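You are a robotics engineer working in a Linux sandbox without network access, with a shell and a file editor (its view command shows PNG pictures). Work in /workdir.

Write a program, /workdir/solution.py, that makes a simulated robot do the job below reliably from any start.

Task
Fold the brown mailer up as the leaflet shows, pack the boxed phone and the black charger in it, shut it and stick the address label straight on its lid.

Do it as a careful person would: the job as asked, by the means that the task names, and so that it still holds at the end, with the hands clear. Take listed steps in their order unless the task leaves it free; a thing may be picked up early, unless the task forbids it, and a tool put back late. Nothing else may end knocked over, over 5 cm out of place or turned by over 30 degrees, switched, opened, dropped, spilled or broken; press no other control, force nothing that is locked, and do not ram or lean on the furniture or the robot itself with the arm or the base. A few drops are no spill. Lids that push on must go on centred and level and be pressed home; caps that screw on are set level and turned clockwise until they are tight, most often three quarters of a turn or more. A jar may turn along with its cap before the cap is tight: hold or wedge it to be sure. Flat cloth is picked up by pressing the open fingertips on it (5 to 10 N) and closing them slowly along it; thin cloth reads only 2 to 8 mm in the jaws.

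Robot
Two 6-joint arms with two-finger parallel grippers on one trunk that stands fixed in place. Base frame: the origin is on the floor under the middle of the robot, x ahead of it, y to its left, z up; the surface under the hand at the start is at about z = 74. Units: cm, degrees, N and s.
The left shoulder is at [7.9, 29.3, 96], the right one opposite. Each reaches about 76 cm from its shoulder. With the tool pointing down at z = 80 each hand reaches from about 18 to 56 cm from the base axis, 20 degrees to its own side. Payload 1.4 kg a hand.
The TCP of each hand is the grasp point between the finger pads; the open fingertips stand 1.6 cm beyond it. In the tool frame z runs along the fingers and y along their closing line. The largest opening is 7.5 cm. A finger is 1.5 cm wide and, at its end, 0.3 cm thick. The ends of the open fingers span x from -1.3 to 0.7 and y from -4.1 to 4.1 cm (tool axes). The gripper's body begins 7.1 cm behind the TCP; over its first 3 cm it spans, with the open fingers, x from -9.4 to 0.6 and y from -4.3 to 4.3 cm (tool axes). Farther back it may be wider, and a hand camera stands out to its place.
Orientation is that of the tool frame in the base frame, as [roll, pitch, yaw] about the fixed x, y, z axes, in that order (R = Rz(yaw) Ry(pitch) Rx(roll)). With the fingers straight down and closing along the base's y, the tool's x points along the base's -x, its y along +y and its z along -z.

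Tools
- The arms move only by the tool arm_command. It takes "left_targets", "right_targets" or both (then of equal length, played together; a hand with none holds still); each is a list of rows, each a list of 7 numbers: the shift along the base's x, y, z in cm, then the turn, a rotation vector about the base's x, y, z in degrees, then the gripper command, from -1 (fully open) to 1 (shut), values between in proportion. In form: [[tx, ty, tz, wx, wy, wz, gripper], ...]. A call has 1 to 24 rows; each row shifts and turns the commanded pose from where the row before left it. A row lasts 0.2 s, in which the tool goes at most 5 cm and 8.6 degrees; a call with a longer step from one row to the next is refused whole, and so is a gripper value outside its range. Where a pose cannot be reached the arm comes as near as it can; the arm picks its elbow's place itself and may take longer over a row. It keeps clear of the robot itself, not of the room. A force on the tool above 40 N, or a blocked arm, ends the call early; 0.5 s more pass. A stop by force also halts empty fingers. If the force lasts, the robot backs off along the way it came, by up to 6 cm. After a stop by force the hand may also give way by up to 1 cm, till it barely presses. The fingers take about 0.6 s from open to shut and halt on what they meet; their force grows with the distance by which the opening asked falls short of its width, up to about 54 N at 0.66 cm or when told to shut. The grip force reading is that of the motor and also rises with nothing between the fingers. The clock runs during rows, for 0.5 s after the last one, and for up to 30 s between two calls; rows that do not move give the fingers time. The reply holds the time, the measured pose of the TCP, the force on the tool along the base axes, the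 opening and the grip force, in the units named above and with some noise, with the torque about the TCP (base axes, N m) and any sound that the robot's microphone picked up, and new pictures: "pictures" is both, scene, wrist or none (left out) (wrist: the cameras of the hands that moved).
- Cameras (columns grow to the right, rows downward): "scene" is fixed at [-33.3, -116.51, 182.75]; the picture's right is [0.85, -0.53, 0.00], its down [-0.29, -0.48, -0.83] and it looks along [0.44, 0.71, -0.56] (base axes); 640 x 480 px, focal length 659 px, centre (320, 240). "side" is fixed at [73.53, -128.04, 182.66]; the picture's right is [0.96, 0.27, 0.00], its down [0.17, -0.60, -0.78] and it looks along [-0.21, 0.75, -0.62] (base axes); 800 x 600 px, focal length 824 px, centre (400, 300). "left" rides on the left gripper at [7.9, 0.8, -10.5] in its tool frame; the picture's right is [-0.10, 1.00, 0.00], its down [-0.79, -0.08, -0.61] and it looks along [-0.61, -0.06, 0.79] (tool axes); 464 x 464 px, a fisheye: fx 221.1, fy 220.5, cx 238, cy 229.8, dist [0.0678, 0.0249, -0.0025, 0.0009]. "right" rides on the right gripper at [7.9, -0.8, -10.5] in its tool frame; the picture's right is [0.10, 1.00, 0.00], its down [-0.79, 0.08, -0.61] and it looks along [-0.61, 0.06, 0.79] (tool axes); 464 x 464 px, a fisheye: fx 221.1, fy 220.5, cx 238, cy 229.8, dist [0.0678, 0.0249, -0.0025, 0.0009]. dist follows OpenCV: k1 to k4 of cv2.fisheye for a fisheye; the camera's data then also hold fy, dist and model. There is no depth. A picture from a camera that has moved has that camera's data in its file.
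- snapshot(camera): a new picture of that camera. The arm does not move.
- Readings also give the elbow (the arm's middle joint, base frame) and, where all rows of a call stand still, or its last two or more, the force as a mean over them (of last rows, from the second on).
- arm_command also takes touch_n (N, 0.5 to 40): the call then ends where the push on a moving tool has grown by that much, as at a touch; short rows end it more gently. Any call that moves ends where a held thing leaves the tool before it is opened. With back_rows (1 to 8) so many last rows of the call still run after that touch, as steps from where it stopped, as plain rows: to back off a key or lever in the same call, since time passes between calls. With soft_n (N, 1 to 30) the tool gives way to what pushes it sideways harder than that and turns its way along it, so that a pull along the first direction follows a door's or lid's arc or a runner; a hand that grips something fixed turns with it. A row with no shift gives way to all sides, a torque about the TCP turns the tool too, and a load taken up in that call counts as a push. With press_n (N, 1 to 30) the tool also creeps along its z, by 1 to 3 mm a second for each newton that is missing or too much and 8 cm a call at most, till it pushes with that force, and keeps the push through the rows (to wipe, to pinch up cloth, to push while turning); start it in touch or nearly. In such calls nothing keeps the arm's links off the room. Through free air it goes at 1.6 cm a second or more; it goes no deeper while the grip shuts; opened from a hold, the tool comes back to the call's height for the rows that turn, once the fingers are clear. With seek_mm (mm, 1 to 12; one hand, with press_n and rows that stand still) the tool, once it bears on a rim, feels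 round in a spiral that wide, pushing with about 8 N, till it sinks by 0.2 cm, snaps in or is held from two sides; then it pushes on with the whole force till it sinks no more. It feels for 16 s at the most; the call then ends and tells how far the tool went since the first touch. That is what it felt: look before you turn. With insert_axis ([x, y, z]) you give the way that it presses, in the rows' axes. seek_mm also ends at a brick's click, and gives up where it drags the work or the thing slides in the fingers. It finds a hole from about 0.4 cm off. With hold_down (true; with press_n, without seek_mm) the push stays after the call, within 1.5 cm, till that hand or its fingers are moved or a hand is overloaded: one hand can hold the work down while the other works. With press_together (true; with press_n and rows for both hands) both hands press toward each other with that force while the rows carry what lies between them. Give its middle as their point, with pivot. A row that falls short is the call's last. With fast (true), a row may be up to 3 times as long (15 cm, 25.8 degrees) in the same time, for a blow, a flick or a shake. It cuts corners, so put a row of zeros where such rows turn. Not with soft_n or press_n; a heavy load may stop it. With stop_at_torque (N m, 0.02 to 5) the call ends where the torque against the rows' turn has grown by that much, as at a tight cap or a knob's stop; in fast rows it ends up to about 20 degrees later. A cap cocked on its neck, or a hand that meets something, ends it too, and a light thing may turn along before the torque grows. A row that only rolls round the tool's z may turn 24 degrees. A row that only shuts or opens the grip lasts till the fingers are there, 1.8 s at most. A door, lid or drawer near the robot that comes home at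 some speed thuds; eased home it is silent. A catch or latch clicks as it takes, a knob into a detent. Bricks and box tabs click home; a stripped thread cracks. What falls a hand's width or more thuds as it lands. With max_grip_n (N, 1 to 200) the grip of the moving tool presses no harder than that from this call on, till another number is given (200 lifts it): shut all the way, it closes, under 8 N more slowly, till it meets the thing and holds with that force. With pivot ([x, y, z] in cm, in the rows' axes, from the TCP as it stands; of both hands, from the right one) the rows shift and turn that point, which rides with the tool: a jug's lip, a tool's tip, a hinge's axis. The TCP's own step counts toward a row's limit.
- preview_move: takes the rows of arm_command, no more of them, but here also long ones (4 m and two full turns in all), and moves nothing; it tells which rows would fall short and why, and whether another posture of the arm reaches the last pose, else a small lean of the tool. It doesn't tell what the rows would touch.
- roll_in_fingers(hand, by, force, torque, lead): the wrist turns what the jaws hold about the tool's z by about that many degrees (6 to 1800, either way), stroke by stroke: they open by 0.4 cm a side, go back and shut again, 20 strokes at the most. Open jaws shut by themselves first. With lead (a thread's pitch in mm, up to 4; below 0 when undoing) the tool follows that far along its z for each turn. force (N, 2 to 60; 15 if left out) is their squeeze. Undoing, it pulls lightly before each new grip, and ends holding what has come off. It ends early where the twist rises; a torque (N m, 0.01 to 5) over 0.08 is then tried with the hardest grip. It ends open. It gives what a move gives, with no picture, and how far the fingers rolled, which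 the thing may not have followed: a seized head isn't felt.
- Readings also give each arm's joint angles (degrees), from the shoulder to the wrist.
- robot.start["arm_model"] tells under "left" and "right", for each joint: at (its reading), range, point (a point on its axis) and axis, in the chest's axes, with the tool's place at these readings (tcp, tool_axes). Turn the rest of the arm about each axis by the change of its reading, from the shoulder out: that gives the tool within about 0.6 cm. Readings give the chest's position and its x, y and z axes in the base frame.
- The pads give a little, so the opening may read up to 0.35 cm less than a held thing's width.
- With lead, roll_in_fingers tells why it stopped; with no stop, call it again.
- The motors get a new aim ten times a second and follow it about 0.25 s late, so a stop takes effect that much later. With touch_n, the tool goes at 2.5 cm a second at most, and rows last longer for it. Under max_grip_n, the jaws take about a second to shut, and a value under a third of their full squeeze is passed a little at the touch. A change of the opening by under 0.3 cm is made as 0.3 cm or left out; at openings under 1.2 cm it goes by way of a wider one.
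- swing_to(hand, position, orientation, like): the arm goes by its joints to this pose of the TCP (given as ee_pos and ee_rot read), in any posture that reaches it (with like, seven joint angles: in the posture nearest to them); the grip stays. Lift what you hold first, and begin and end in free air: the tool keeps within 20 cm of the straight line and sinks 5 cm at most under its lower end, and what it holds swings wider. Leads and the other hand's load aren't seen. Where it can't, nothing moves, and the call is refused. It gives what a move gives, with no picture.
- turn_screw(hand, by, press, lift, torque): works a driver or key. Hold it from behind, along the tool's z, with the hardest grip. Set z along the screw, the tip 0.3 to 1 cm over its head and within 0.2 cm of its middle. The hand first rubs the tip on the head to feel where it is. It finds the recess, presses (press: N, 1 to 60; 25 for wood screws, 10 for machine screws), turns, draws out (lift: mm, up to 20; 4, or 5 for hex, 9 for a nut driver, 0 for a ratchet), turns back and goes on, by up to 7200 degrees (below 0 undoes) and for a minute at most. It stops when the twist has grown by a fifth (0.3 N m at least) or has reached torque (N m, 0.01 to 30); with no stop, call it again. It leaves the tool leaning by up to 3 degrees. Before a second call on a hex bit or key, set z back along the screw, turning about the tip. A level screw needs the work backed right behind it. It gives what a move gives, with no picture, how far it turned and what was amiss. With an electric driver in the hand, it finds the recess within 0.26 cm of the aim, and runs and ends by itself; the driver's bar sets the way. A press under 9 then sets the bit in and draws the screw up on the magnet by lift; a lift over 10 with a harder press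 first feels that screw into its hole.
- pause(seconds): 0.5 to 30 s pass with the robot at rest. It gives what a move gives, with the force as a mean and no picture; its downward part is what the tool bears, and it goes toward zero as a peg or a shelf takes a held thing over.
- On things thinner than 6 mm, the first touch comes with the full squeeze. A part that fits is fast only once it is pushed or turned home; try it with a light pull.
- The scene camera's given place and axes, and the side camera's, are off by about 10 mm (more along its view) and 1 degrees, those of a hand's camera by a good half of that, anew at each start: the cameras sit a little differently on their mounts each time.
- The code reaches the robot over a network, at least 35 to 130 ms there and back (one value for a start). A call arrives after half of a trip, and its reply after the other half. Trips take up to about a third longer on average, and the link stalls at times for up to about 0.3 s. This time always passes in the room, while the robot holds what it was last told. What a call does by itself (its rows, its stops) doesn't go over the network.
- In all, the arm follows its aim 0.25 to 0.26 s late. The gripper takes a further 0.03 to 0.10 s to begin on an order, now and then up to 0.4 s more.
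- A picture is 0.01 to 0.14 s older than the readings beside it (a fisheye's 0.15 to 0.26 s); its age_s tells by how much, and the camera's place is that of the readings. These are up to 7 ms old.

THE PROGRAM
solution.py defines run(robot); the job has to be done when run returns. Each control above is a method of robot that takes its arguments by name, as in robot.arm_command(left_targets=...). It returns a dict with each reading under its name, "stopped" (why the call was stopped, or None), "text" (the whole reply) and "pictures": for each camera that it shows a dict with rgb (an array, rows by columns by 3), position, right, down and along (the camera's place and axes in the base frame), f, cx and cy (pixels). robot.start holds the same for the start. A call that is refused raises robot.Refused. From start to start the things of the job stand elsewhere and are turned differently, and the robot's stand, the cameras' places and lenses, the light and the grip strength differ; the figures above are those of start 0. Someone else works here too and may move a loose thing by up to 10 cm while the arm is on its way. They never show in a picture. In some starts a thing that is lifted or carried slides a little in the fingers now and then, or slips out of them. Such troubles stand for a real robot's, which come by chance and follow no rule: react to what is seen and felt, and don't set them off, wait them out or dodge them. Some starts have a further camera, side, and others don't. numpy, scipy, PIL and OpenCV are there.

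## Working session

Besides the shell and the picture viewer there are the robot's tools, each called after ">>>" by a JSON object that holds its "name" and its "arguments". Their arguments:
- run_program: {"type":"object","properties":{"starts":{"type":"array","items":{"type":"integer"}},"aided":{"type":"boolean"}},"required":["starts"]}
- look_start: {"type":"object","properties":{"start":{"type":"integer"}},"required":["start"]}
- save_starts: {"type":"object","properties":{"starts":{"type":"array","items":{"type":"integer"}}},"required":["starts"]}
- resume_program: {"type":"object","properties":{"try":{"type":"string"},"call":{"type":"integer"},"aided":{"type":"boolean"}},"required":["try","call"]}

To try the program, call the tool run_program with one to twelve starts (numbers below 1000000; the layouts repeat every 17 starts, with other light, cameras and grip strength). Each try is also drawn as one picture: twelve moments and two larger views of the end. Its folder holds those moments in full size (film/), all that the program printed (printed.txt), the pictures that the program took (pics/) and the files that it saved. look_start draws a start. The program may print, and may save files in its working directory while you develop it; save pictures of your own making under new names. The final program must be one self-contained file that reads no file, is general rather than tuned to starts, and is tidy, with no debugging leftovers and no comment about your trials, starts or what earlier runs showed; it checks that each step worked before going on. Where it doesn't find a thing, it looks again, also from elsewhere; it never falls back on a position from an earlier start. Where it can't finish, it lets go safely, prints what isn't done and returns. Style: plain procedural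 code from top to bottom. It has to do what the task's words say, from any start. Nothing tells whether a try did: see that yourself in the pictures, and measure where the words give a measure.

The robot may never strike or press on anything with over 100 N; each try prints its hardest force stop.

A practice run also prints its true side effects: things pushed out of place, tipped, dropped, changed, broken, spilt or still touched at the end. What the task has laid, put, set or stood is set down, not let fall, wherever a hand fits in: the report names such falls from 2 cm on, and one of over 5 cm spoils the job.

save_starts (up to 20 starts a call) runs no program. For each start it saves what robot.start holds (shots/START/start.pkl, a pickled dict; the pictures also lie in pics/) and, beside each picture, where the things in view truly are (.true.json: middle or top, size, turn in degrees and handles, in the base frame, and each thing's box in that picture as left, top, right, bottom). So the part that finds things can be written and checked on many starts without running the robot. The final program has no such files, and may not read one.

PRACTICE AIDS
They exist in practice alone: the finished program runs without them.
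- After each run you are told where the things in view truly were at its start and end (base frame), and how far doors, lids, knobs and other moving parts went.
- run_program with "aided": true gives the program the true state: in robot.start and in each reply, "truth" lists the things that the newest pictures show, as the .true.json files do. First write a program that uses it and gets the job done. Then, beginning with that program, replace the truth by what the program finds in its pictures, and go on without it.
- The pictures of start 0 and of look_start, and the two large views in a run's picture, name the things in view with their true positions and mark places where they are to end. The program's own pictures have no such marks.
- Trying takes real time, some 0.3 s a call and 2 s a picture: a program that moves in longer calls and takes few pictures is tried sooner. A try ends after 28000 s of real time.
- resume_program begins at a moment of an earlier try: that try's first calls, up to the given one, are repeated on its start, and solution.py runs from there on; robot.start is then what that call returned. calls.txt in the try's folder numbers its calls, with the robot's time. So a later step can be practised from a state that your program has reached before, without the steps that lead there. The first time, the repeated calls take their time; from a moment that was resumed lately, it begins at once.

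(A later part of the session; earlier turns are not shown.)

```bash
cd /workdir; sed -n 900,1300p solution.py
```

```text
LOOKOUT = ((-3, 17, 19), lean(8, 6))
POSE_SLACK = vec(1.5, 1.5, 0.1, 0.3, 0.3, 5)


def moved(mailer, shift=(0, 0), turn=0., **folds):
    new = lying(*mailer.origin[:2] + shift, heading(mailer.axes) + turn)
    new.folds = {**mailer.folds, **folds}
    return new


def fold_score(views, mailer):
    score = 0
    for view in views:
        panel, points, halves, _ = placed_edges(mailer.origin, mailer.axes, mailer.folds, view.position)
        _, offsets, strength, weight = edge_marks(view, points, halves, 4)
        score += weight @ (support(offsets, strength, 1.5) - CHANCE)
    return score


def locate(views, guesses, unsure):
    """The mailer's pose and folds in these views; the folds named in `unsure` are sought over a range."""
    def fit(guess, reach):
        bent = {name for name, angle in guess.folds.items() if abs(angle) > 3} - S.locked | set(unsure)
        bent |= {'back'} if 'base' in bent else set()
        return fit_mailer(views, guess, POSE_SLACK, VIEW_SLACK, dict.fromkeys(sorted(bent), 6), reach)

    def refold(best, cameras):
        for name, (low, high) in unsure.items():
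            tries = [SimpleNamespace(**{**vars(best), 'folds': {**best.folds, name: angle}})
                     for angle in np.arange(low, high + 1, 4.)]
            best = max(tries + [best], key=lambda guess: fold_score(cameras, guess))
        return fit(best, 8)

    found = []
    for span, turns in ((1.5, (0,)), (4.5, (-8, 0, 8)), (10.5, (-12, 0, 12))):
        offsets = np.arange(-span, span + 1, 3)
        for guess in guesses:
            starts = [guess] + [moved(guess, (x, y), turn) for x in offsets for y in offsets for turn in turns]
            found.append(refold(*max((fit(start, 16) for start in starts), key=lambda result: result[0].score))[0])
        best = max(found, key=lambda result: result.score)
        if best.match > 0.55:
            break
    return best


def look(outcomes=(), unsure=None):
    """Takes the free hands to their lookouts and finds the mailer anew. Each of the outcomes gives folds
    that may have changed. With its back wall creased, the blank rests on that or on its base."""
    guesses = [moved(S.mailer, **folds) for folds in (*outcomes, {})]
    for guess in list(guesses):
        base, back = guess.folds.get('base', 0), guess.folds.get('back', 0)
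        if back > 60 and not S.locked and not holds('left'):
            base, back = 43, 0
        if 8 < base + back < 60:
            guesses += [moved(guess, base=tipped, back=base + back - tipped)
                        for tipped in np.linspace(0, base + back, 2 + int(base + back) // 20) if abs(tipped - guess.folds.get('base', 0)) > 4]
    hands = [hand for hand in HANDS if not holds(hand)]
    square = lying(np.clip(S.mailer.origin[0], 32, 41), S.mailer.origin[1], 0)
    rise(*hands)
    for shift in (0, (-3, 3, 3), (3, 2, 2)):
        travel({hand: [aim(hand, vec(*LOOKOUT[0]) + shift, LOOKOUT[1], frame=square)] for hand in hands})
        S.views = [photograph(hand) for hand in hands]
        found = locate(S.views, guesses, unsure or {})
        if found.match > 0.45:
            S.mailer = found
            return found.folds
    raise Trouble('the mailer was not found')


# ---------------------------------------------------------------- the phone and the charger

PACKING_TILTS = (10, 16, 22)


def spot(name, hand):
    """Looks for a loose thing from above its last place, and from all round that if need be."""
    for shift in ((0, 0), (0, 12), (0, -12), (10, 0), (-10, 6)):
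        x, y = np.clip(S.things[name].origin[:2] * (1, SIDE[hand]) + shift - (4, 0), (30, 14), (52, 40))
        travel({hand: [aim(hand, (x, y, 20), lean(max(10, 1.15 * x - 30), 0), frame=ROOM)]})
        thing = find(name, photograph(hand))
        if thing.score > SURE[name]:
            S.things[name] = thing
            return thing
    raise Trouble(f'the {name} was not found')


def grasp_pose(thing, grasp, opening, give=10):
    """The right hand's fingertips on the table on both sides of a thing."""
    turn, tilt, along = grasp
    axes = rot_z(heading(thing.axes) + turn)
    point = vec(*thing.origin[:2], TABLE + 0.25 + 0.7 * cos_sin(tilt)[1]) + axes[:, 0] * along
    return goal('right', point, axes @ tool_axes(lean(tilt, 0), FRONT), opening, give=give)


def find_grasp(name, tilts, alongs=(0,), gaps=(1,)):
    """(turn, tilt, shift along the thing) of the most upright grasp that the right arm can take.
    A gap to the stand below zero lets the hand lean away from that."""
    thing = S.things[name]
    turns = sorted((0, 180), key=lambda turn: abs(wrapped(heading(thing.axes) + turn - 20)))
    for gap, along, tilt, turn in product(gaps, alongs, tilts, turns):
        try:
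            pose = grasp_pose(thing, (turn, tilt, along), OPEN, give=1)
            grasp_pose(thing, (turn, tilt - 4, along), OPEN, give=1)
        except Trouble:
            continue
        if stand_gap(pose) > gap:
            return turn, tilt, along
    return None


def holding(name):
    return abs(read_opening('right') - SIZE[name][1]) < 0.7


def pick(name, *choices):
    """Grips the phone or the charger across its width and lifts it a little; returns the grasp."""
    thing = spot(name, 'right')
    for _ in range(4):
        grasp = find_grasp(name, *choices)
        if grasp is None:
            raise Trouble(f'the {name} lies out of reach')
        pose = grasp_pose(thing, grasp, OPEN)
        travel({'right': [shifted(pose, -pose[1][:, 2] * 4 + UP * 7)]})
        seen = find(name, photograph('right'))
        S.things[name] = seen if seen.score > SURE[name] else spot(name, 'right')
        change = np.linalg.norm(S.things[name].origin - thing.origin)
        twist = wrapped(heading(S.things[name].axes) - heading(thing.axes), 180)
        thing = S.things[name] = lying(*S.things[name].origin[:2], heading(thing.axes) + twist)
        if change < 1.5 and abs(twist) < 8 and seen.score > SURE[name]:
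            break
    pose = grasp_pose(thing, grasp, OPEN)
    travel({'right': [above(pose, 4)]})
    go('right', pose, speed=1.5, rest=1)
    grip('right', 0, max_grip_n=200)
    S.carried = name, thing, grasp
    go('right', shifted(pose, UP * 3, 0), speed=1.5)
    if not holding(name):
        raise Trouble(f'the {name} is not in the fingers')
    return grasp


def carry(*poses, height=4.):
    """Takes the right hand's load over poses on the bench, just high enough to clear what lies there."""
    go('right', above(S.command['right'], max(height - fingertip('right')[2], 0)), speed=1.5, rest=2)
    sag = S.command['right'][0][2] - read_pose('right')[0][2]
    go('right', *[above(pose, height + sag) for pose in poses], rest=1)


def put_down(name, place, grasp, height=4.):
    pose = grasp_pose(place, grasp, 0)
    carry(pose, height=height)
    go('right', above(pose, 3), rest=1)
    if not holding(name):
        raise Trouble(f'the {name} slipped from the fingers')
    go('right', pose, speed=1., rest=2)
    S.things[name], S.carried = place, None
    grip('right', OPEN)
    rise('right')


def area(thing, size, margin):
    local = (table_grid(0, 1.) - thing.origin) @ thing.axes
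    return (abs(local[..., :2]) < size[:2] / 2 + margin).all(-1)


def best_cell(blocked, stencil, cost):
    """The (x, y) at which a stencil covers the least that is blocked, for the least cost."""
    covered = cv2.filter2D(blocked.astype(np.float32), -1, stencil.astype(np.float32))
    grid = table_grid(0, 1.)
    return grid[np.unravel_index((covered + cost(grid[..., 0], grid[..., 1])).argmin(), covered.shape)][:2]


def set_aside(name):
    """Lays the phone or the charger where it is easy to take and clear of the work."""
    other, = {'phone', 'charger'} - {name}
    blocked = (S.zone | area(S.things[other], SIZE[other], 2.5) | ~(S.free | S.mat)) + 0.03 * S.mat
    stencil = (abs(np.stack(np.mgrid[-9:10, -9:10], -1)) <= SIZE[name][:2] / 2 + 1.5).all(-1)
    _, tilt, along = pick(name, (12, 6, 18, 0, 24, -6, 30, -12, 36, 42, 48), (0, -SIZE[name][0] / 5), (1, -0.5, -1.8))
    x, y = best_cell(blocked, stencil, lambda x, y: 0.01 * np.hypot(x - 44, y + 30) + np.max(
        [x - 48 - 0.4 * min(tilt, 12), 34 - x, abs(y + 32) - 14, 0 * x], 0) ** 2)
    put_down(name, lying(x, y, 0), (0, tilt, along))


# ---------------------------------------------------------------- making room

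def blank_area(mailer, margin):
    inside = panel_at((table_grid(0, 1.) - mailer.origin) @ mailer.axes) >= 0
    return cv2.dilate(inside.astype(np.uint8), disc(margin)) > 0


def slide_way(start, end):
    """Poses that lead the blank to its place, keeping away from what stands left of and behind it."""
    poses = np.array([[*start.origin[:2], heading(start.axes)], [*end.origin[:2], heading(end.axes)]])
    corner = vec(*poses[:, :2].min(0), poses[1, 2])
    return [lying(*pose) for pose in np.r_[np.linspace(poses[0], corner, 5), np.linspace(corner, poses[1], 3)[1:]]]


def beside_ear(hand):
    """The patch of the bench over which a hand works on its back ear."""
    return moved(S.mailer, (S.mailer.axes @ (8, 16 * SIDE[hand], 0))[:2])


def ear_trouble(hand):
    """How ill a back ear lies for its arm: too far, too near or by the feeder. The right one is preferred."""
    place = beside_ear(hand).origin[:2]
    reach, room = (np.linalg.norm(place - point[:2]) for point in (S.arm[hand].points[0], S.things['label'].origin))
    return max(reach - 48, 0) + max(32 - place[0], 0) + 3 * max(18 - room, 0) + SIDE[hand]


def plan_room():
    """Chooses where to fold, near the best reach of both arms: one place for the flat blank and one
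    for the box once its lid is up."""
    S.free = cv2.morphologyEx(S.wood.astype(np.uint8), cv2.MORPH_OPEN, disc(2)) > 0
    for name in ('phone', 'charger'):
        S.free |= area(S.things[name], SIZE[name], 3.5) & ~S.mat
    S.free &= ~area(S.things['label'], SIZE['label'], 0.5)
    cells = np.stack(np.mgrid[-32:33, -32:33], -1)
    u, v = cells[..., 0], cells[..., 1]
    S.side_place = lying(*best_cell(~S.free, (abs(u) < 8) & (abs(v - 1) < 26), lambda x, y: (
        0.3 * (x - 38) ** 2 + 0.02 * y ** 2 + 9 * np.maximum(np.maximum(abs(x - 39) - 3, abs(y + 4) - 7), 0))), 0)
    blank = cv2.dilate((panel_at(cells) >= 0).astype(np.uint8), disc(1)) * (u > -9) * (u < 28)
    S.place = lying(*best_cell(~S.free, blank | ((abs(u - 10) < 7) & (v > 0) & (v < 22)), lambda x, y: (
        0.05 * (x - 37) ** 2 + 0.05 * (y - S.side_place.origin[1]) ** 2
        + 9 * np.maximum(np.maximum(abs(x - 37.5) - 4.5, abs(y + 4) - 7), 0))), 0)
    S.first = min(HANDS, key=ear_trouble)
    S.zone = blank_area(S.place, 3) | area(S.side_place, vec(14, 54), 0) | area(beside_ear(S.first), vec(10, 8), 0)
    for pose in slide_way(S.mailer, S.place):
        S.zone |= blank_area(pose, 2)


def in_the_way(name):
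    return (area(S.things[name], SIZE[name], 0.5) & S.zone).any() or not find_grasp(name, PACKING_TILTS)


# ---------------------------------------------------------------- folding the box
# A crease springs back to about half of the furthest that it has been bent, so what has to stay
# up by itself is first folded flat.

SIDE_U, SIDE_LEAN = -0.7, 26


def fold(name):
    return S.mailer.folds.get(name, 0)


def fold_back_ear(hand):
    """Lifts the flat ear's edge by the friction of a finger's pad, then pushes the ear over and flat."""
    def pose(out, height, tilt, force=None):
        return aim(hand, (7.8, EAR_V + out, height), lean(12, tilt), opening=5, finger=OUT, force=force)

    origin, axes = mirrored(OTHER[hand])
    reach = np.linalg.norm((origin + axes @ (8, 6, 0) - S.arm[OTHER[hand]].points[0])[:2])
    press({OTHER[hand]: ((8, 6, CARD), lean(np.clip(1.6 * (reach - 41), 15, 38), 10))}, 12)
    travel({hand: [above(pose(6.5, 0, 15), 10), above(pose(6.5, 0, 15), 3)]})
    if fold(hand + ' back ear') < 12:
        go(hand, pose(6.5, 0, 15), pose(6.5, 0, 15, (0, 0, -4)), speed=1, rest=1)
        go(hand, pose(5.07, 0, 15, (0, -2, -4)), pose(5.07, 0, 15, (0, -8, -3)), speed=1, rest=1)
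        flick = []
        for angle in (14, 28, 42, 55):
            c, s = cos_sin(angle)
            flick.append(pose(5.07 * c, 5.07 * s + 0.7, 15 - 0.4 * angle, (0, -8 * c, -5.6 * s)))
        go(hand, *flick, speed=4.9, turn=8.5)
        go(hand, pose(7, 5, 25), pose(6.3, 1, 25))
    way = [pose(6.3, 0.3, 25), pose(4.2, 0.5, 25), pose(3.3, 1.2, 25, (0, -2, 0))]
    for angle in range(40, 161, 20):
        c, s = cos_sin(angle)
        way.append(pose(3.6 * c, 3.6 * s + CARD, 25 - 0.06 * angle, (0, -1.5 * s, 1.5 * c)))
    go(hand, *way, pose(-3.6, 0.6, 15, (0, 0, -8)), speed=1.5, rest=1)
    go(hand, pose(-3.6, 0.9, 15), pose(-1, 6, 15), pose(2, 9, 15))


def back_ear_stands(hand):
    name = hand + ' back ear'
    return 72 < look([{name: 90}], {name: (0, 120)})[name] < 115


def back_ear_pose(hand, angle, tilt, opening=0., push=0.):
    """Jaws round the standing back ear, when the back wall is at this angle."""
    c, s = cos_sin(angle)
    point = (DEPTH + 3.3 * c - 2.9 * s, EAR_V, CARD / 2 + 3.3 * s + 2.9 * c)
    return aim(hand, point, lean(tilt, 0), opening=opening, force=-UP * push)


def take_back_ear(hand, angle, tilt):
    travel({hand: [above(back_ear_pose(hand, angle, tilt + 8, 4.5), 7)]})
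    go(hand, back_ear_pose(hand, angle, tilt, 4.5), rest=1)
    grip(hand, 0, max_grip_n=200)
    if read_opening(hand) < 0.08:
        raise Trouble(f'the {hand} back ear is not in the fingers')


def slide_blank(hand):
    """Takes the blank by a standing ear and slides it to its place."""
    park(OTHER[hand])
    take_back_ear(hand, fold('back'), 14)
    way = []
    for pose in slide_way(S.mailer, S.place):
        S.mailer = moved(pose, **S.mailer.folds)
        way.append(back_ear_pose(hand, fold('back'), 14, push=0.5))
    go(hand, *way, speed=1.5, turn=3, rest=2)
    let_go(hand)


def out_of_place(distance, angle):
    return np.linalg.norm(S.mailer.origin - S.place.origin) > distance or abs(heading(S.mailer.axes)) > angle


def blank_in_place():
    look()
    return not out_of_place(2, 5)


def keep_in_place():
    if out_of_place(3.5, 9):
        slide_blank('right')
        look()


def turn_back_wall(hand, angles, upright, push=3.):
    """Turns the back wall by the ear in the jaws; the fingers point straight down at the angle `upright`."""
    go(hand, *[back_ear_pose(hand, angle, angle - upright, push=push) for angle in angles], rest=2)


def crease_back_wall():
    """Bends the back wall for good, so that the lid's weight can tip the front of the blank up."""
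    keep_in_place()
    start = fold('back')
    take_back_ear('right', start, 1)
    turn_back_wall('right', np.linspace(start, start + 54 - fold('base'), 9), start - 1)
    turn_back_wall('right', start + vec(45, 36, 27, 19), start - 1, 1)
    let_go('right')


def back_wall_creased():
    folds = look([{'base': 0, 'back': 19}], {'base': (0, 32), 'back': (0, 32)})
    return folds['base'] + folds['back'] > 12


def push_front_wall(end):
    """The left hand's near finger pushes the front wall round its crease, as hard as that takes."""
    def pose(angle, force=None):
        c, s = cos_sin(angle)
        point = (-DEPTH - 4.6 * c - 0.3 * s, 3.5, 0.45 + 4.6 * s - 0.3 * c)
        return aim('left', point, lean(24 * ramp(angle, 178, 30), 28), OUT, OPEN - 1.5 * ramp(angle, 60, 110), FRONT, force)

    angle, push = -99, 2.
    for _ in range(24):
        u, _, z = fingertip('left', FRONT)
        before, angle = angle, np.degrees(np.arctan2(z - 0.45, -DEPTH - u)) + 4
        if angle > end - 4 or push == 12 and angle < before + 1:
            break
        push = np.clip(push + 0.2 * (14 - angle + before), 2, 12)
        c, s = cos_sin(angle)
        go('left', pose(min(angle + 14, end), (push * s, 0, push * c)), speed=1.2)
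    if end > 150:
        go('left', pose(178, (0, 0, -11)), speed=1, rest=1)
    go('left', *[pose(back) for back in np.arange(min(angle, 170), 0.57 * end - 30, -15)], speed=2)
    go('left', shifted(S.command['left'], S.mailer.axes[:, 0] * -1.5 - S.command['left'][1][:, 2] * 4))


def lift_front_wall():
    """Pressing the creased back wall down tips the front up. A finger goes under the front wall and
    keeps it up while the base is pressed down again."""
    def under(distance, depth, tilt, push=0.):
        c, s = cos_sin(tipped)
        point = (DEPTH - distance * c - depth * s, 3.5, max(distance * s - depth * c, 0.6))
        return aim('left', point, lean(tilt, 28), OUT, OPEN, FRONT, vec(push, 0, push))

    def on_base(angle, push=0.):
        c, s = cos_sin(angle)
        return aim('right', (DEPTH - 7.6 * c, 0.5, CARD + 7.6 * s), lean(5, 28), force=-UP * push)

    keep_in_place()
    tipped = fold('base') + fold('back')
    press({'right': ((8.5, 0.5, CARD), lean(8, 24))}, 4)
    travel({'left': [above(under(18.6, 1.8, 7), 9), under(18.6, 1.8, 7)]})
    go('left', under(16.5, 2.4, 18), under(14.3, 2.6, 28), speed=1, rest=1)
    rise('right', height=7)
    travel({'right': [above(on_base(tipped), 5), above(on_base(tipped), 1.5)]})
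    for share, push, backing in ((0.8, 1, 0), (0.5, 4, 1.5), (0.2, 7, 3), (0, 13, 4)):
        move({'right': [on_base(tipped * share, push)], 'left': [under(14.3, 2.6, 28, backing)]}, speed=0.6)
    push_front_wall(95)


def front_wall_lifted():
    return look([{'front': 40}], {'front': (0, 70)})['front'] > 24


def fold_front_wall():
    keep_in_place()
    press({'right': ((2.8, 0.5, CARD), lean(5, 28))}, 14)
    c, s = cos_sin(fold('front'))
    outside = aim('left', (-DEPTH - 6.5 * c - 1.8, 3.5, 4.6 * s - 0.8), lean(12, 28), OUT, OPEN, FRONT)
    travel({'left': [above(outside, 9), outside]})
    push_front_wall(170)


def front_wall_stands():
    ears = {hand + ' front ear': (-50, 10) for hand in HANDS}
    folds = look([{'front': 88, **dict.fromkeys(ears, -35)}, {'front': 40}], {'front': (0, 110), **ears})
    return 80 < folds['front'] < 110
```

```bash
cd /workdir; sed -n 1300,1650p solution.py
```

```text
    return 80 < folds['front'] < 110


def fold_front_ear(hand):
    """Turns the ear of the standing front wall inward in the jaws, then pinches it flat on the wall."""
    def gripped(angle, opening, jaws=None, radius=3.9):
        (c, s), (jaw_c, jaw_s) = cos_sin(angle), cos_sin(angle if jaws is None else jaws)
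        point = vec(-DEPTH, EAR_V, CARD / 2) + wall @ (radius * s, radius * c, 3.4)
        return aim(hand, point, wall @ -UP, wall @ (-jaw_s, -jaw_c, 0), opening, (-jaw_c, jaw_s, 0))

    def swept(angle, opening, push=0.):
        c, s = cos_sin(angle)
        point = (-DEPTH + 3.3 * s - 0.9 * max(c, 0) - 0.2 * min(c, 0), EAR_V + 3.3 * c + 1.8 * s * s, 3.4)
        return aim(hand, point, lean(0, 22), OUT, opening, BACK, vec(c, -s, 0) * push)

    keep_in_place()
    wall = rot_y(fold('front') - 90)
    press({OTHER[hand]: ((-0.5, 13, CARD), lean(12, 8))}, 12)
    if fold(hand + ' front ear') < 62:
        closing = [gripped(angle, opening, 35, 3.6) for angle, opening in zip(
            (-62, -45, -30, -15, 0, 8, 15, 25, 35), (OPEN, 7, 6, 5, 4, 3, 2, 1, 0.5))]
        clear = shifted(closing[0], closing[0][1][:, 0] * 1.8)
        travel({hand: [above(clear, 9), above(clear, 4)]})
        go(hand, clear, speed=1.5)
        go(hand, *closing, speed=1, rest=1, max_grip_n=25)
        go(hand, gripped(35, 0), rest=3)
        go(hand, *[gripped(angle, 0) for angle in range(50, 151, 10)], rest=1)
        go(hand, *[gripped(angle, 0) for angle in range(140, 89, -10)])
        go(hand, gripped(90, 3), gripped(90, 3), above(gripped(90, 3), 6), max_grip_n=200)
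    go(hand, above(swept(60, 7), 7), swept(60, 7))
    closing = zip((80, 100, 120, 135, 150, 165), (7, 7, 6, 4.5, 3, 2))
    go(hand, *[swept(angle, opening, 1) for angle, opening in closing], speed=0.8, rest=1)
    go(hand, aim(hand, (0.15 - DEPTH, 6.2, 3.4), lean(0, 22), OUT), speed=0.5, rest=4, max_grip_n=200)
    go(hand, *[swept(angle, opening) for angle, opening in ((165, 2), (140, 4), (120, 6), (90, 7))], speed=1)
    go(hand, above(swept(80, 7), 7), speed=2)


def front_ear_stands(hand):
    name = hand + ' front ear'
    return look([{name: 92}], {name: (-50, 110)})[name] > 80


def hold_back_wall_up():
    """Leaves the left hand holding the back wall by its ear. The right wrist starts the turn,
    and while both hands hold, they slide the box to where its sides have room."""
    start = fold('back')
    take_back_ear('right', start, -2)
    turn_back_wall('right', np.linspace(start, 50, 9), start + 2)
    take_back_ear('left', 50, 2)
    S.mailer = moved(S.side_place, **{**S.mailer.folds, 'base': 0, 'back': 50})
    move({'right': [back_ear_pose('right', 50, 48 - start, push=2)], 'left': [back_ear_pose('left', 50, 2, push=2)]},
         speed=1.2, turn=3, rest=1)
    let_go('right')
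    turn_back_wall('left', np.linspace(50, 88, 7), 48)
    S.holder = 'left'


def trim_back_wall():
    """A side's rim goes over the back ear only while the back wall is a little short of upright."""
    for _ in range(4):
        folds = look([{'base': 0, 'back': 87}], {'back': (70, 100), 'lid': (-10, 6)})
        excess = folds['back'] + max(folds['lid'], 0) - 86.6
        if abs(excess) < 1.8:
            break
        origin, axes = mirrored('left')
        go('left', turned(S.command['left'], origin + axes[:, 0] * DEPTH, axes[:, 1] * excess), turn=2, rest=1)


def square_front_wall():
    """Pushes the front wall in till its ears stand on the base, so that the sides' rims fit over them."""
    def pose(gap):
        return aim('right', (-DEPTH - gap, 5, 5), lean(-6, 28), OUT)

    travel({'right': [above(pose(4), 7), pose(4)]})
    go('right', pose(1.5), pose(-0.1), speed=0.8, rest=1)
    go('right', pose(3), above(pose(3), 6), speed=1.5)


def astride(hand, z, opening, v=9.5, push=0.):
    """Jaws round a side wall, clear of both the front wall and the lid."""
    return aim(hand, (SIDE_U, v, z), lean(SIDE_LEAN, 0), opening=opening, force=-UP * push)


def hold_wall(hand):
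    if not holds(hand):
        travel({hand: [above(astride(hand, 3.6, 4), 7)]})
        go(hand, astride(hand, 3.6, 4), rest=1)
        grip(hand, 0, max_grip_n=200)
    go(hand, astride(hand, 3.6, 0, push=4), speed=1, rest=1)
    S.holder = hand


def side_pose(hand, v, z, tilt, opening, force=None):
    """The inner fingertip on a point over the middle of a side, the fingers leaning inward."""
    return aim(hand, (SIDE_U, v, z), lean(SIDE_LEAN / cos_sin(tilt)[0] ** 0.8, tilt), FRONT, opening, IN, force)


def raise_side(hand, rock, bearing):
    """The other hand rocks the box so that the fingertips get under the side, which they then push up
    while the box is borne down again."""
    def pose(angle, radius, tilt, opening):
        c, s = cos_sin(angle)
        return side_pose(hand, WIDTH + radius * c, radius * s, tilt, opening, vec(0, -s, c))

    holder = OTHER[hand]
    origin, axes = mirrored(holder)
    v, z = vec(*cos_sin(rock - 2)) * (23.42 + WIDTH) - (WIDTH, 1.9)
    rise(hand)
    travel({hand: [side_pose(hand, v + 2.5, 16, 35, 0)]})
    level, height = bearing_on(holder, origin + axes @ (bearing, -WIDTH, 0), -UP * 4), fingertip(holder)[2]
    go(holder, turned(S.command[holder], origin + axes[:, 1] * WIDTH, axes[:, 0] * rock * SIDE[hand]), turn=4, rest=1)
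    if fingertip(holder)[2] < height - 0.8:
        S.holder = None
        raise Trouble('the box slipped in the fingers')
    travel({hand: [side_pose(hand, v + 2.5, z, 35, 0)]})
    go(hand, side_pose(hand, v - 1.5, z, 35, 0), speed=1.2, rest=1)
    move({hand: [pose(angle, 11.3, 40, 0) for angle in np.linspace(5 + 2 * rock, 48, 4)], holder: [level]},
         speed=1.2, turn=4, rest=1)
    go(hand, pose(58, 11.3, 48, 3.5), pose(74, 10.9, 52, 6), speed=1.2)


def roll_side(hand, curled):
    """Rolls the side's outer half in over the ears while the outer finger backs the wall. The inner finger
    first draws the narrow rim over, then rides up so that the tabs clear the base. A side that is
    curled from an earlier roll is first stood up by its wall alone."""
    def pose(angle, radius, tilt, push, pull=0.):
        c, s = cos_sin(angle)
        v, z = 9.5 + radius * c + 0.45 * s, 6.65 + radius * s - 0.45 * c
        opening = min(7, (10.2 - v) / cos_sin(tilt)[0] + 5 * ramp(angle, 150, 100))
        force = vec(0, -s, c) * push + vec(0, c, s) * pull
        return side_pose(hand, v, z, tilt, opening, force * (0.3 if curled else 1) + vec(0, -2.2 * curled, 0))

    S.heard = ''
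    way = [pose(100, 4.3, 55, 2), pose(120, 4, 55, 3), pose(135, 3.8, 52, 3), pose(150, 3.8, 46, 3)]
    if curled:
        way = [side_pose(hand, 12, 9.6, 55, 7), side_pose(hand, 5.4, 10, 55, 7)]
        travel({hand: [above(way[0], 9), above(way[0], 2)]})
    go(hand, *way, pose(165, 4, 40, 3), pose(180, 4.5, 32, 3, 1), speed=1.2, rest=1)
    if np.linalg.norm(S.reading[hand + '_contact_force']) > 11:
        raise Trouble(f'the {hand} side does not roll over')
    go(hand, pose(195, 5.2, 22, 2, 1), pose(210, 5.7, 12, 1.5), pose(225, 5.7, 5, 1, -1), pose(240, 5.6, 0, 0, -2),
       speed=0.8, rest=1, max_grip_n=200)


def clicked():
    return S.heard.count('click') > 1


def lock_side(hand):
    """Pinches the rolled wall flat, takes it anew with a lighter grip and pushes down: the inner finger
    drags the tabs into their slots."""
    for squeeze in (20, 26, 16, 20, 32):
        if read_opening(hand) > 1.15:
            go(hand, astride(hand, 1.3, 2.8, 8.7), astride(hand, 1.4, 1.9, 9.1), astride(hand, 1.7, 0),
               speed=0.2, rest=4, max_grip_n=200)
        if read_opening(hand) < 0.5:
            raise Trouble(f'the {hand} side is not in the fingers')
        if read_opening(hand) < 1.15 and not clicked():
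            go(hand, astride(hand, 1.9, 1.3), rest=2)
            go(hand, astride(hand, 1.9, 0), rest=5, max_grip_n=squeeze)
            for push in (12, 19, 24, 28):
                if not clicked() and fingertip(hand)[2] > 0.8:
                    go(hand, astride(hand, 1.7, 0, push=push), speed=1, rest=1)
            go(hand, astride(hand, 1.7, 0), speed=1.5, rest=1)
        if clicked():
            break


def fold_side(hand):
    if hand == 'right':
        if not holds('left'):
            hold_back_wall_up()
        trim_back_wall()
        square_front_wall()
    else:
        hold_wall('right')
    wall, liner = fold(hand + ' wall'), fold(hand + ' liner')
    if wall > 75 and liner > 85:
        travel({hand: [above(astride(hand, 3.6, 4), 7)]})
        go(hand, astride(hand, 3.6, 4), rest=1)
    elif wall > 30 and liner > 35:
        roll_side(hand, curled=True)
    else:
        raise_side(hand, *{'right': (9, 3.5), 'left': (20, 2)}[hand])
        roll_side(hand, curled=False)
    lock_side(hand)
    let_go(hand)


def side_locked(hand):
    """A side whose tabs are not in their slots springs back."""
    wall, rim, liner = (f'{hand} {part}' for part in ('wall', 'rim', 'liner'))
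    locked = {wall: 90, rim: 82, liner: 98, 'front': 88, 'back': 88, hand + ' front ear': 90, hand + ' back ear': 90}
    outcomes = [locked, {wall: 50, rim: 45, liner: 60}, {wall: 40, rim: 4, liner: 4}]
    if look(outcomes, {wall: (0, 95)})[wall] < 75 or not clicked():
        return False
    S.mailer = moved(S.mailer, **locked)
    S.locked |= {name for name in locked if hand in name}
    let_go(OTHER[hand])
    return True


# ---------------------------------------------------------------- packing

def pack(name):
    """Carries the thing low and wide round the lid's wing and lays it in the box, the charger on the phone.
    The hand leans away from the upright lid."""
    def pose(u, v, height, opening=0., forward=10.):
        return aim('right', (u, v, height + 0.93), lean(forward, tilt), OUT, opening)

    width = SIZE[name][1]
    floor = CARD + width * 0.08 + (SIZE['phone'][2] if name == 'charger' else 0)
    park('left')
    if not find_grasp(name, PACKING_TILTS):
        set_aside(name)
    grasp = pick(name, PACKING_TILTS)
    tilt, outward = grasp[1], -S.mailer.axes[:, 1] * max(26 - fingertip('right')[1], 0)
    carry(shifted(grasp_pose(S.things[name], grasp, 0), outward), pose(-1, 26, 0, forward=0))
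    S.things[name] = lying(*true_pose('right')[0][:2], 90)
    if holding(name):
        go('right', pose(-1.5, 21, 10), pose(-0.5, 0, 10), rest=1)
    if not holding(name):
        raise Trouble(f'the {name} slipped from the fingers')
    go('right', pose(0.3, 0, 6.5), pose(0.9, 0, floor + 0.8), pose(0.9, 0, floor), speed=1.2, rest=2)
    S.carried = None
    grip('right', width + 0.6)
    go('right', pose(0.2, 0, 7, width + 0.6), pose(-1.5, 0, 11, width + 0.6), speed=2)


def packed(name):
    """Looks inside the box for a patch of the phone's white or of the charger's black."""
    def patch_inside(view):
        light, brown, _ = view.tones.transpose(2, 0, 1)
        black = ramp(light, -0.35, -0.55) * ramp(brown, -0.2, -0.35) * ramp(brown, -1.4, -1.2)
        shade = patches(view)[1] if name == 'phone' else black
        return cv2.blur(sample(shade * view.open, project(view, inside)), (12, 12))[6:-6, 6:-6].max()

    look()
    u, v = np.mgrid[-5:5:0.25, -8.5:8.5:0.25]
    inside = S.mailer.origin + np.dstack([u, v, np.full_like(u, 2.5)]) @ S.mailer.axes.T
    return max(map(patch_inside, S.views)) > 0.55


# ---------------------------------------------------------------- shutting the lid

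def lid_tilt():
    return fold('back') + fold('lid') - 90


def on_lid(lid, along, off=0., v=0.):
    return vec(DEPTH, v, HEIGHT + CARD / 2) + rot_y(-lid) @ (off, 0, along)


def on_flap(lid, flap, along, off=0., v=0.):
    return on_lid(lid, LID_LENGTH, 0, v) + rot_y(-lid - flap) @ (off, 0, along)


def flap_pose(hand, lid, flap, opening=0., push=0., v=4.8):
    """Jaws round the flap, from over its free edge."""
    return aim(hand, on_flap(lid, flap, 2.8, 0, v), rot_y(-lid - flap) @ lean(0, 30), OUT, opening,
               force=rot_y(-lid) @ -UP * push)


def take_flap(hand):
    lid, flap = lid_tilt(), fold('flap')
    travel({hand: [flap_pose(hand, lid, flap + 5, 5, v=v) for v in (22, 4.8)]})
    grip(hand, 0, max_grip_n=200)
    if read_opening(hand) < 0.08:
        raise Trouble('the flap is not in the fingers')
    go(hand, flap_pose(hand, lid, flap + 5, push=4), speed=1, rest=1)


def fold_wing(hand):
    """The near finger sweeps the wing round, and the jaws pinch it flat on the lid."""
    def pose(angle, opening, push=0., radius=3.7, gap=0.7):
        c, s = cos_sin(angle)
        point = on_lid(lid, 5.85, 0.2 - radius * s + gap * c, WING_V + radius * c + gap * s)
        return aim(hand, point, lean(0, 58), OUT, opening, FRONT, vec(-c, -s, 0) * push)

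    lid, start = lid_tilt(), max(fold(hand + ' wing'), 0)
    take_flap(OTHER[hand])
    sweep = [(angle, np.interp(angle, (0, 20, 60, 80, 100, 120, 165), (2, 3, 6.5, 7, 7, 6, 2)),
              np.interp(angle, (0, 20, 100, 120, 165), (0, 1.5, 3, 3, 0))) for angle in np.linspace(start, 165, 11)]
    outside = pose(*sweep[0][:2], radius=8, gap=2.5)
    travel({hand: [above(outside, 6), outside, pose(*sweep[0][:2], gap=2.5)]})
    go(hand, *[pose(*step) for step in sweep], speed=0.9, rest=1, max_grip_n=200)
    go(hand, aim(hand, on_lid(lid, 5.85, v=5), lean(0, 58), OUT), speed=0.5, rest=4)
    go(hand, pose(165, 2), pose(140, 4.5), pose(120, 6.5), pose(90, OPEN), pose(70, OPEN), pose(60, OPEN, radius=8), speed=1.5)
    let_go(OTHER[hand])


def wing_stands(hand):
    name = hand + ' wing'
    return look([{name: 92}], {name: (0, 110), 'lid': (-10, 20)})[name] > 88


def straddle(lid, flap, tilt, along=4.2, gap=0.15, slack=0.):
    """The near fingertip on the flap and the far one, but for some slack, on the back of the lid."""
    span = (along * cos_sin(min(180 - flap, 90))[1] + CARD) / cos_sin(lid - tilt)[0]
    return aim('right', on_flap(lid, flap, along, gap), lean(tilt, 22), OUT, min(span + slack, OPEN), FRONT)


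def follow(hand, way):
    """Leads the fingertips through the poses one by one, making up for what they have lagged so far."""
    lead = 0
    for pose in way:
        go(hand, shifted(pose, lead), speed=1, rest=1)
        p, R = read_pose(hand)
        lead = np.clip(lead + 0.7 * (pose[0] - p + (pose[1] - R)[:, 2] * TIP), -2, 2)


def fold_flap():
    """Turns the flap in the jaws, no further than needed: its spring is what will keep the lid shut."""
    lid, flap = lid_tilt(), fold('flap')
    take_flap('right')
    for angles, push in ((np.linspace((lid, flap), (-10, 94), 11), 4), (np.linspace((-10, 94), (-2, 50), 6), 2)):
        go('right', *[flap_pose('right', *pair, push=push) for pair in angles[1:]], rest=1)
    let_go('right')


def flap_folded():
    return look([{'flap': 45}], {'flap': (0, 80), 'lid': (-10, 20)})['flap'] > 30


def tuck_flap():
    """The jaws straddle the flap's crease and squeeze the flap in while they bring the lid down.
    The far finger then holds the lid while the flap is let out against the front wall."""
    def holding_lid(angle, opening):
        return aim('right', on_lid(angle, 6, 0.3), lean(15, 22), OUT, opening, BACK)

    lid, flap = lid_tilt(), fold('flap')
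    ready = straddle(lid, flap, 12 + 0.25 * lid, gap=1.5, slack=2.5)
    travel({'right': [shifted(ready, vec(-3, -6, 1)), ready]})
    lid = np.clip(lid, 5, 42)
    way = [straddle(lid, angle, 8 + 0.25 * lid, slack=2.5 * ramp(angle, 115, 80)) for angle in (70, 90, 106)]
    way += [straddle(angle, 117, 8 + 0.25 * angle) for angle in np.linspace(lid, 42, 2 + int(42 - lid) // 10)[1:]]
    way += [straddle(48, 124, 21), straddle(55, 126, 25), straddle(63, 126, 28, 3.8), straddle(71, 118, 28, 3.1)]
    follow('right', way + [holding_lid(77, 5.5), holding_lid(82, 7)])
    go('right', holding_lid(70, 7), holding_lid(45, 7), speed=1)


def flap_tucked():
    folds = look([{'lid': 70, 'flap': 104}, {'lid': 38, 'flap': 58}], {'lid': (20, 92), 'flap': (40, 112)})
    return folds['lid'] > 58 and folds['flap'] + folds['lid'] > 158


def shut_lid():
    def pose(lid, push=0.):
        return aim('right', on_lid(lid, 8.5, 0.3), lean(15, 22), OUT, force=-UP * push)

    lid = lid_tilt()
```

```bash
cd /workdir; sed -n 1650,1928p solution.py
```

```text
    lid = lid_tilt()
    travel({'right': [above(pose(lid - 15), 6), pose(lid - 15)]})
    go('right', pose(lid), pose((lid + 90) / 2, 2), pose(90, 4), pose(90, 9), speed=0.7, rest=2)
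    go('right', pose(90), pose(70), speed=0.7)


def lid_shut():
    look([{'lid': 91, 'flap': 88}], {'lid': (60, 96)})
    return lid_tilt() > 84


# ---------------------------------------------------------------- the label
# The label's near end sticks out from the feeder. The left hand takes it there, with the fingers
# lying along the label, and can lay it down only while they point to the right of straight ahead.

TAB = 3.07
HINGE = TAB - SIZE['label'][0] / 2
LAYING_HEADING, FLATTEST = -27, 28  # of the fingers, in degrees from straight ahead and from level
LABEL_TILTS = (38, 45, 52)


def label_pose(label, opening=0., ahead=0., lift=0., twist=0.):
    """The left fingertips on the label's near end, which they bend up."""
    camera, turn, tilt = S.label_grasp
    c, s = cos_sin(tilt)
    point = label.origin + label.axes @ (HINGE - 1.5 * c + ahead, -2, 1.5 * s + lift)
    R = label.axes @ rot_x(twist) @ rot_y(tilt) @ rot_z(turn) @ tool_axes(BACK, camera)
    return goal('left', point, R, opening, give=4)


def room_left(command):
    """How far the left hand keeps from its joints' limits, the stand and the wall at the bench's end."""
    q = inverse('left', *command[:2], np.zeros(3))[0] + S.error['left'][:6]
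    low, high = S.arm['left'].limits
    wall = table_grid(0, 1.)[0, S.wood[20:60].sum(0) > 12, 1].max() - 1
    reach = max((command[0] + GRIPPER[:, :3] @ command[1].T)[:, 1] + GRIPPER[:, 3])
    return min(min(q - low) / 3, min(high - q) / 3, stand_gap(command), wall - reach)


def choose_label_grasp():
    """(side of the camera, turn, tilt) of the grasp that leaves the arm the most room."""
    label, merits = S.things['label'], {}
    for S.label_grasp in product((IN, OUT), (0, 8, 15, 22, 30), LABEL_TILTS):
        try:
            room = min(room_left(label_pose(label, ahead=-3)), room_left(label_pose(label, lift=1, twist=-16)))
        except Trouble:
            continue
        merits[S.label_grasp] = min(room, 4) - 0.08 * abs(S.label_grasp[1] - 15) - 0.08 * S.label_grasp[2]
    if not merits:
        raise Trouble('the label lies out of reach')
    S.label_grasp = max(merits, key=merits.get)


def turn_box():
    """Both hands squeeze the box by its sides and slide it to where the label can be laid on it."""
    def squeeze(gap, push=0.):
        return {hand: [aim(hand, (0, WIDTH + 0.4 + gap, 3.3), lean(15 - 0.6 * side * heading(S.mailer.axes), 32),
                           force=vec(0, -push, 0))] for hand, side in SIDE.items()}

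    spot('label', 'left')
    choose_label_grasp()
    start = vec(*S.mailer.origin[:2], heading(S.mailer.axes))
    end = vec(44, np.clip(start[1] + 3, -6, 3), LAYING_HEADING - S.label_grasp[1])
    travel({hand: [above(pose, 10), pose] for hand, (pose,) in squeeze(2.5).items()})
    move(squeeze(0), speed=1)
    for pose in np.linspace(start, end, 9):
        S.mailer.origin, S.mailer.axes = vec(*pose[:2], TABLE), rot_z(pose[2])
        move(squeeze(0, 7), speed=1, turn=4)
    move(squeeze(2.5), speed=1)


def box_turned():
    return lid_shut() and abs(heading(S.mailer.axes) + S.label_grasp[1] - LAYING_HEADING) < 10


def take_label():
    """Pinches the label's free end and peels it off the feeder with a twist."""
    label = spot('label', 'left')
    for _ in range(4):
        choose_label_grasp()
        travel({'left': [label_pose(label, 4.5, -1, 10), label_pose(label, 4.5, -3, 3)]})
        seen = find('label', photograph('left'))
        if seen.score < SURE['label']:
            rise('left', height=20)
            seen = spot('label', 'left')
        change = np.linalg.norm(seen.origin - label.origin)
        label = S.things['label'] = seen
        if change < 1.5 and true_pose('left')[0][2] < TABLE + 15:
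            break
    travel({'left': [label_pose(label, 4.5, -3, -0.4)]})
    go('left', label_pose(label, 4.5, 0, -0.4), speed=1, rest=1)
    grip('left', 0, max_grip_n=200)
    for twist in (-4, -8, -12, -16):
        go('left', label_pose(label, 0, 0.1, 0.8, twist), speed=0.7, rest=1)
    go('left', label_pose(label, 0, 0.3, 3, -8), label_pose(label, 0, 0.3, 8), speed=1.5)


def over_lid(u, v, height, push=0.):
    return aim('right', (u, v, HEIGHT + height), lean(-4, 18), OUT, force=-UP * push)


def lid_face(view):
    """The middle of the lid's top, as this very picture shows it."""
    box, _ = fit_mailer([view], S.mailer, vec(0.6, 0.6, 0.4, 1.5, 1.5, 2), np.full(6, 1e-3), {'lid': 1.5, 'back': 1.5})
    if box.match < 0.4:
        raise Trouble('the lid was not found')
    R, t = (frames[NAMES.index('lid')] for frames in panel_frames(box.origin, box.axes, box.folds))
    return SimpleNamespace(origin=t + R @ (LID_U + LID_LENGTH / 2, 0, -CARD / 2), axes=R @ rot_y(180))


def see_label(guess, rise_of_tab, droops=(0,)):
    """The label near a guess, or None. Its near end rises at about the given angle, and its far end
    hangs lower than the guess by one of the droops, in degrees."""
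    view, (length, width, _), fits = photograph('right'), SIZE['label'], []
    white = patches(view)[1]
    for droop, more, u, v in product(droops, (-10, 0, 10), (0, -1, 1), (0, -1.2, 1.2)):
        c, s = cos_sin(rise_of_tab + more - slope(guess.axes[:, 0]) - droop)
        corners = np.array([(x, y, z) for y in (-width / 2, width / 2)
                            for x, z in ((HINGE - TAB * c, TAB * s), (HINGE, 0), (length / 2, 0))])
        start = SimpleNamespace(origin=guess.origin + guess.axes @ (u, v, -droop / 30), axes=guess.axes @ rot_y(droop))
        fits.append(fit_outline(view, white, corners, start, vec(1, 1, 0.7, 4, 6, 5)))
    return max((fit for fit in fits if fit.match > 0.42), key=lambda fit: fit.match, default=None)


def finger_slope():
    return slope(true_pose('left')[1][:, 2])


def off_lid(height):
    """The label's place, or one above it."""
    return SimpleNamespace(origin=S.lid.origin + S.lid.axes @ (0, -1, height), axes=S.lid.axes)


def label_taken():
    """Brings the label over the lid, where the right camera can tell how it hangs."""
    S.label_grasp = *S.label_grasp[:2], min(LABEL_TILTS)
    waiting = moved(S.mailer, S.mailer.axes[:2, 1] * 12)
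    travel({'left': [label_pose(waiting, lift=HEIGHT + 9)]})
    travel({'right': [over_lid(1.8, 0, 13), over_lid(1.8, 0, 10.5)]})
    S.lid = lid_face(photograph('right'))
    travel({'left': [label_pose(waiting, lift=HEIGHT + 7.5), label_pose(off_lid(6.7))]})
    S.label = see_label(off_lid(6.3), finger_slope(), range(-15, 56, 14))
    return S.label is not None


def lay_label():
    """The right camera guides the label onto the lid. The right fingertips then pin it there,
    for its glue holds on to the left hand's lower finger."""
    if S.label is None and not label_taken():
        raise Trouble('the label is not in the fingers')
    label, S.label = S.label, None
    for _ in range(10):
        height = (label.origin - S.lid.origin) @ S.lid.axes[:, 2]
        if height > 1.3:
            height = np.clip(height - 1.1, 0.7, 1.7 + SIZE['label'][0] / 2 * max(-label.axes[2, 0], 0))
        shift = (off_lid(height).origin - label.origin) @ S.lid.axes
        turn = rotvec(label.axes.T @ S.lid.axes)
        if (abs(shift) < (0.15, 0.6, 0.4)).all() and abs(turn[2]) < 1:
            break
        turn[1] = min(max(turn[1] + 4, FLATTEST - finger_slope()), 0)
        shift, turn = S.lid.axes @ (shift * (0.8, 0.8, 0.9)), S.lid.axes @ (turn * (0.6, 0.8, 0.8))
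        go('left', shifted(turned(S.command['left'], label.origin, turn), shift), speed=1, rest=2)
        expected = SimpleNamespace(origin=label.origin + shift, axes=rot(turn) @ label.axes)
        label = see_label(expected, finger_slope(), (0, -10))
        if label is None:
            raise Trouble('the label was lost from sight')
    go('left', above(S.command['left'], S.lid.origin[2] - label.origin[2]), speed=0.4, rest=1)
    go('right', over_lid(1.8, -1, 1.5), over_lid(1.8, -1, 0), over_lid(1.8, -1, 0, 9), speed=0.6, rest=3)
    grip('left', 1.5)
    go('left', shifted(S.command['left'], S.lid.axes[:, 0] * -3), speed=0.5, rest=1)
    go('left', shifted(S.command['left'], S.lid.axes[:, 0] * -1 + UP * 7), speed=1.5)
    go('right', over_lid(1.8, -1, 0), over_lid(1.8, -1, 3), speed=1.5)


def label_on_lid():
    travel({'left': [aim('left', *OUTLOOKS[-1], frame=ROOM)], 'right': [over_lid(0, 0, 9)]})
    S.lid = lid_face(photograph('right'))
    return see_label(off_lid(0), 11)


def press_label():
    for u, v in ((0, -1), (-3, -1), (-3, 2), (2.5, 2), (2.5, -4), (-3, -4)):
        go('right', over_lid(u, v, 2), over_lid(u, v, 0), over_lid(u, v, 0, 8), speed=1, rest=2)
        go('right', over_lid(u, v, 0), over_lid(u, v, 2), speed=1.5)


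def label_straight():
    label = label_on_lid()
    return label and abs(heading(S.lid.axes.T @ label.axes)) < 6 and lid_shut()


# ---------------------------------------------------------------- the job

def make_room():
    plan_room()
    for name in ('charger', 'phone'):
        if in_the_way(name):
            set_aside(name)


def room_made():
    rise(*HANDS)
    for name in ('charger', 'phone'):
        spot(name, 'right')
    look()
    return not (in_the_way('charger') or in_the_way('phone'))


def for_each(text, act, check, things=HANDS):
    return [(text.format(thing), partial(act, thing), partial(check, thing)) for thing in things]


STEPS = [
    ('find the things', survey, things_found),
    ('make room', make_room, room_made),
    ('fold a back ear', lambda: fold_back_ear(S.first), lambda: back_ear_stands(S.first)),
    ('slide the blank to its place', lambda: slide_blank(S.first), blank_in_place),
    ('fold the other back ear', lambda: fold_back_ear(OTHER[S.first]), lambda: back_ear_stands(OTHER[S.first])),
    ('crease the back wall', crease_back_wall, back_wall_creased),
    ('lift the front wall', lift_front_wall, front_wall_lifted),
    ('fold the front wall', fold_front_wall, front_wall_stands),
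    *for_each('fold the {} front ear', fold_front_ear, front_ear_stands),
    *for_each('roll the {} side in', fold_side, side_locked, ('right', 'left')),
    *for_each('pack the {}', pack, packed, ('phone', 'charger')),
    *for_each('fold the {} wing', fold_wing, wing_stands),
    ('fold the flap', fold_flap, flap_folded),
    ('tuck the flap in', tuck_flap, flap_tucked),
    ('shut the lid', shut_lid, lid_shut),
    ('turn the box', turn_box, box_turned),
    ('take the label', take_label, label_taken),
    ('lay the label on the lid', lay_label, label_on_lid),
    ('press the label on straight', press_label, label_straight),
]


def back_off():
    """Puts back what is being carried and frees the hands, but for one that holds the box."""
    if S.carried and holding(S.carried[0]):
        put_down(*S.carried, height=11)
    S.carried = None
    for hand in sorted(HANDS, key=read_opening, reverse=True):
        if not holds(hand) and (read_opening(hand) > 0.08 or fingertip(hand)[2] < 18):
            attempt('let go', partial(let_go, hand))


def withdraw():
    rise(*HANDS)
    park(*HANDS)


def attempt(name, action):
    """What an action returns, or False if it runs into trouble."""
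    try:
        return action()
    except (Trouble, S.robot.Refused) as trouble:
        print(f'Trouble trying to {name}: {trouble}')
        return False


def carry_out(name, act, check):
    for _ in range(4):
        if attempt(name, act) is False:
            attempt('back off', back_off)
        if attempt(name, check):
            return True
    return False


def run(robot):
    set_up(robot)
    for index, step in enumerate(STEPS):
        if not carry_out(*step):
            print('Not done:', '; '.join(name for name, _, _ in STEPS[index:]))
            S.holder = None
            attempt('back off', back_off)
            break
    else:
        print('The mailer is packed, shut and labelled.')
    attempt('take the hands away', withdraw)
```

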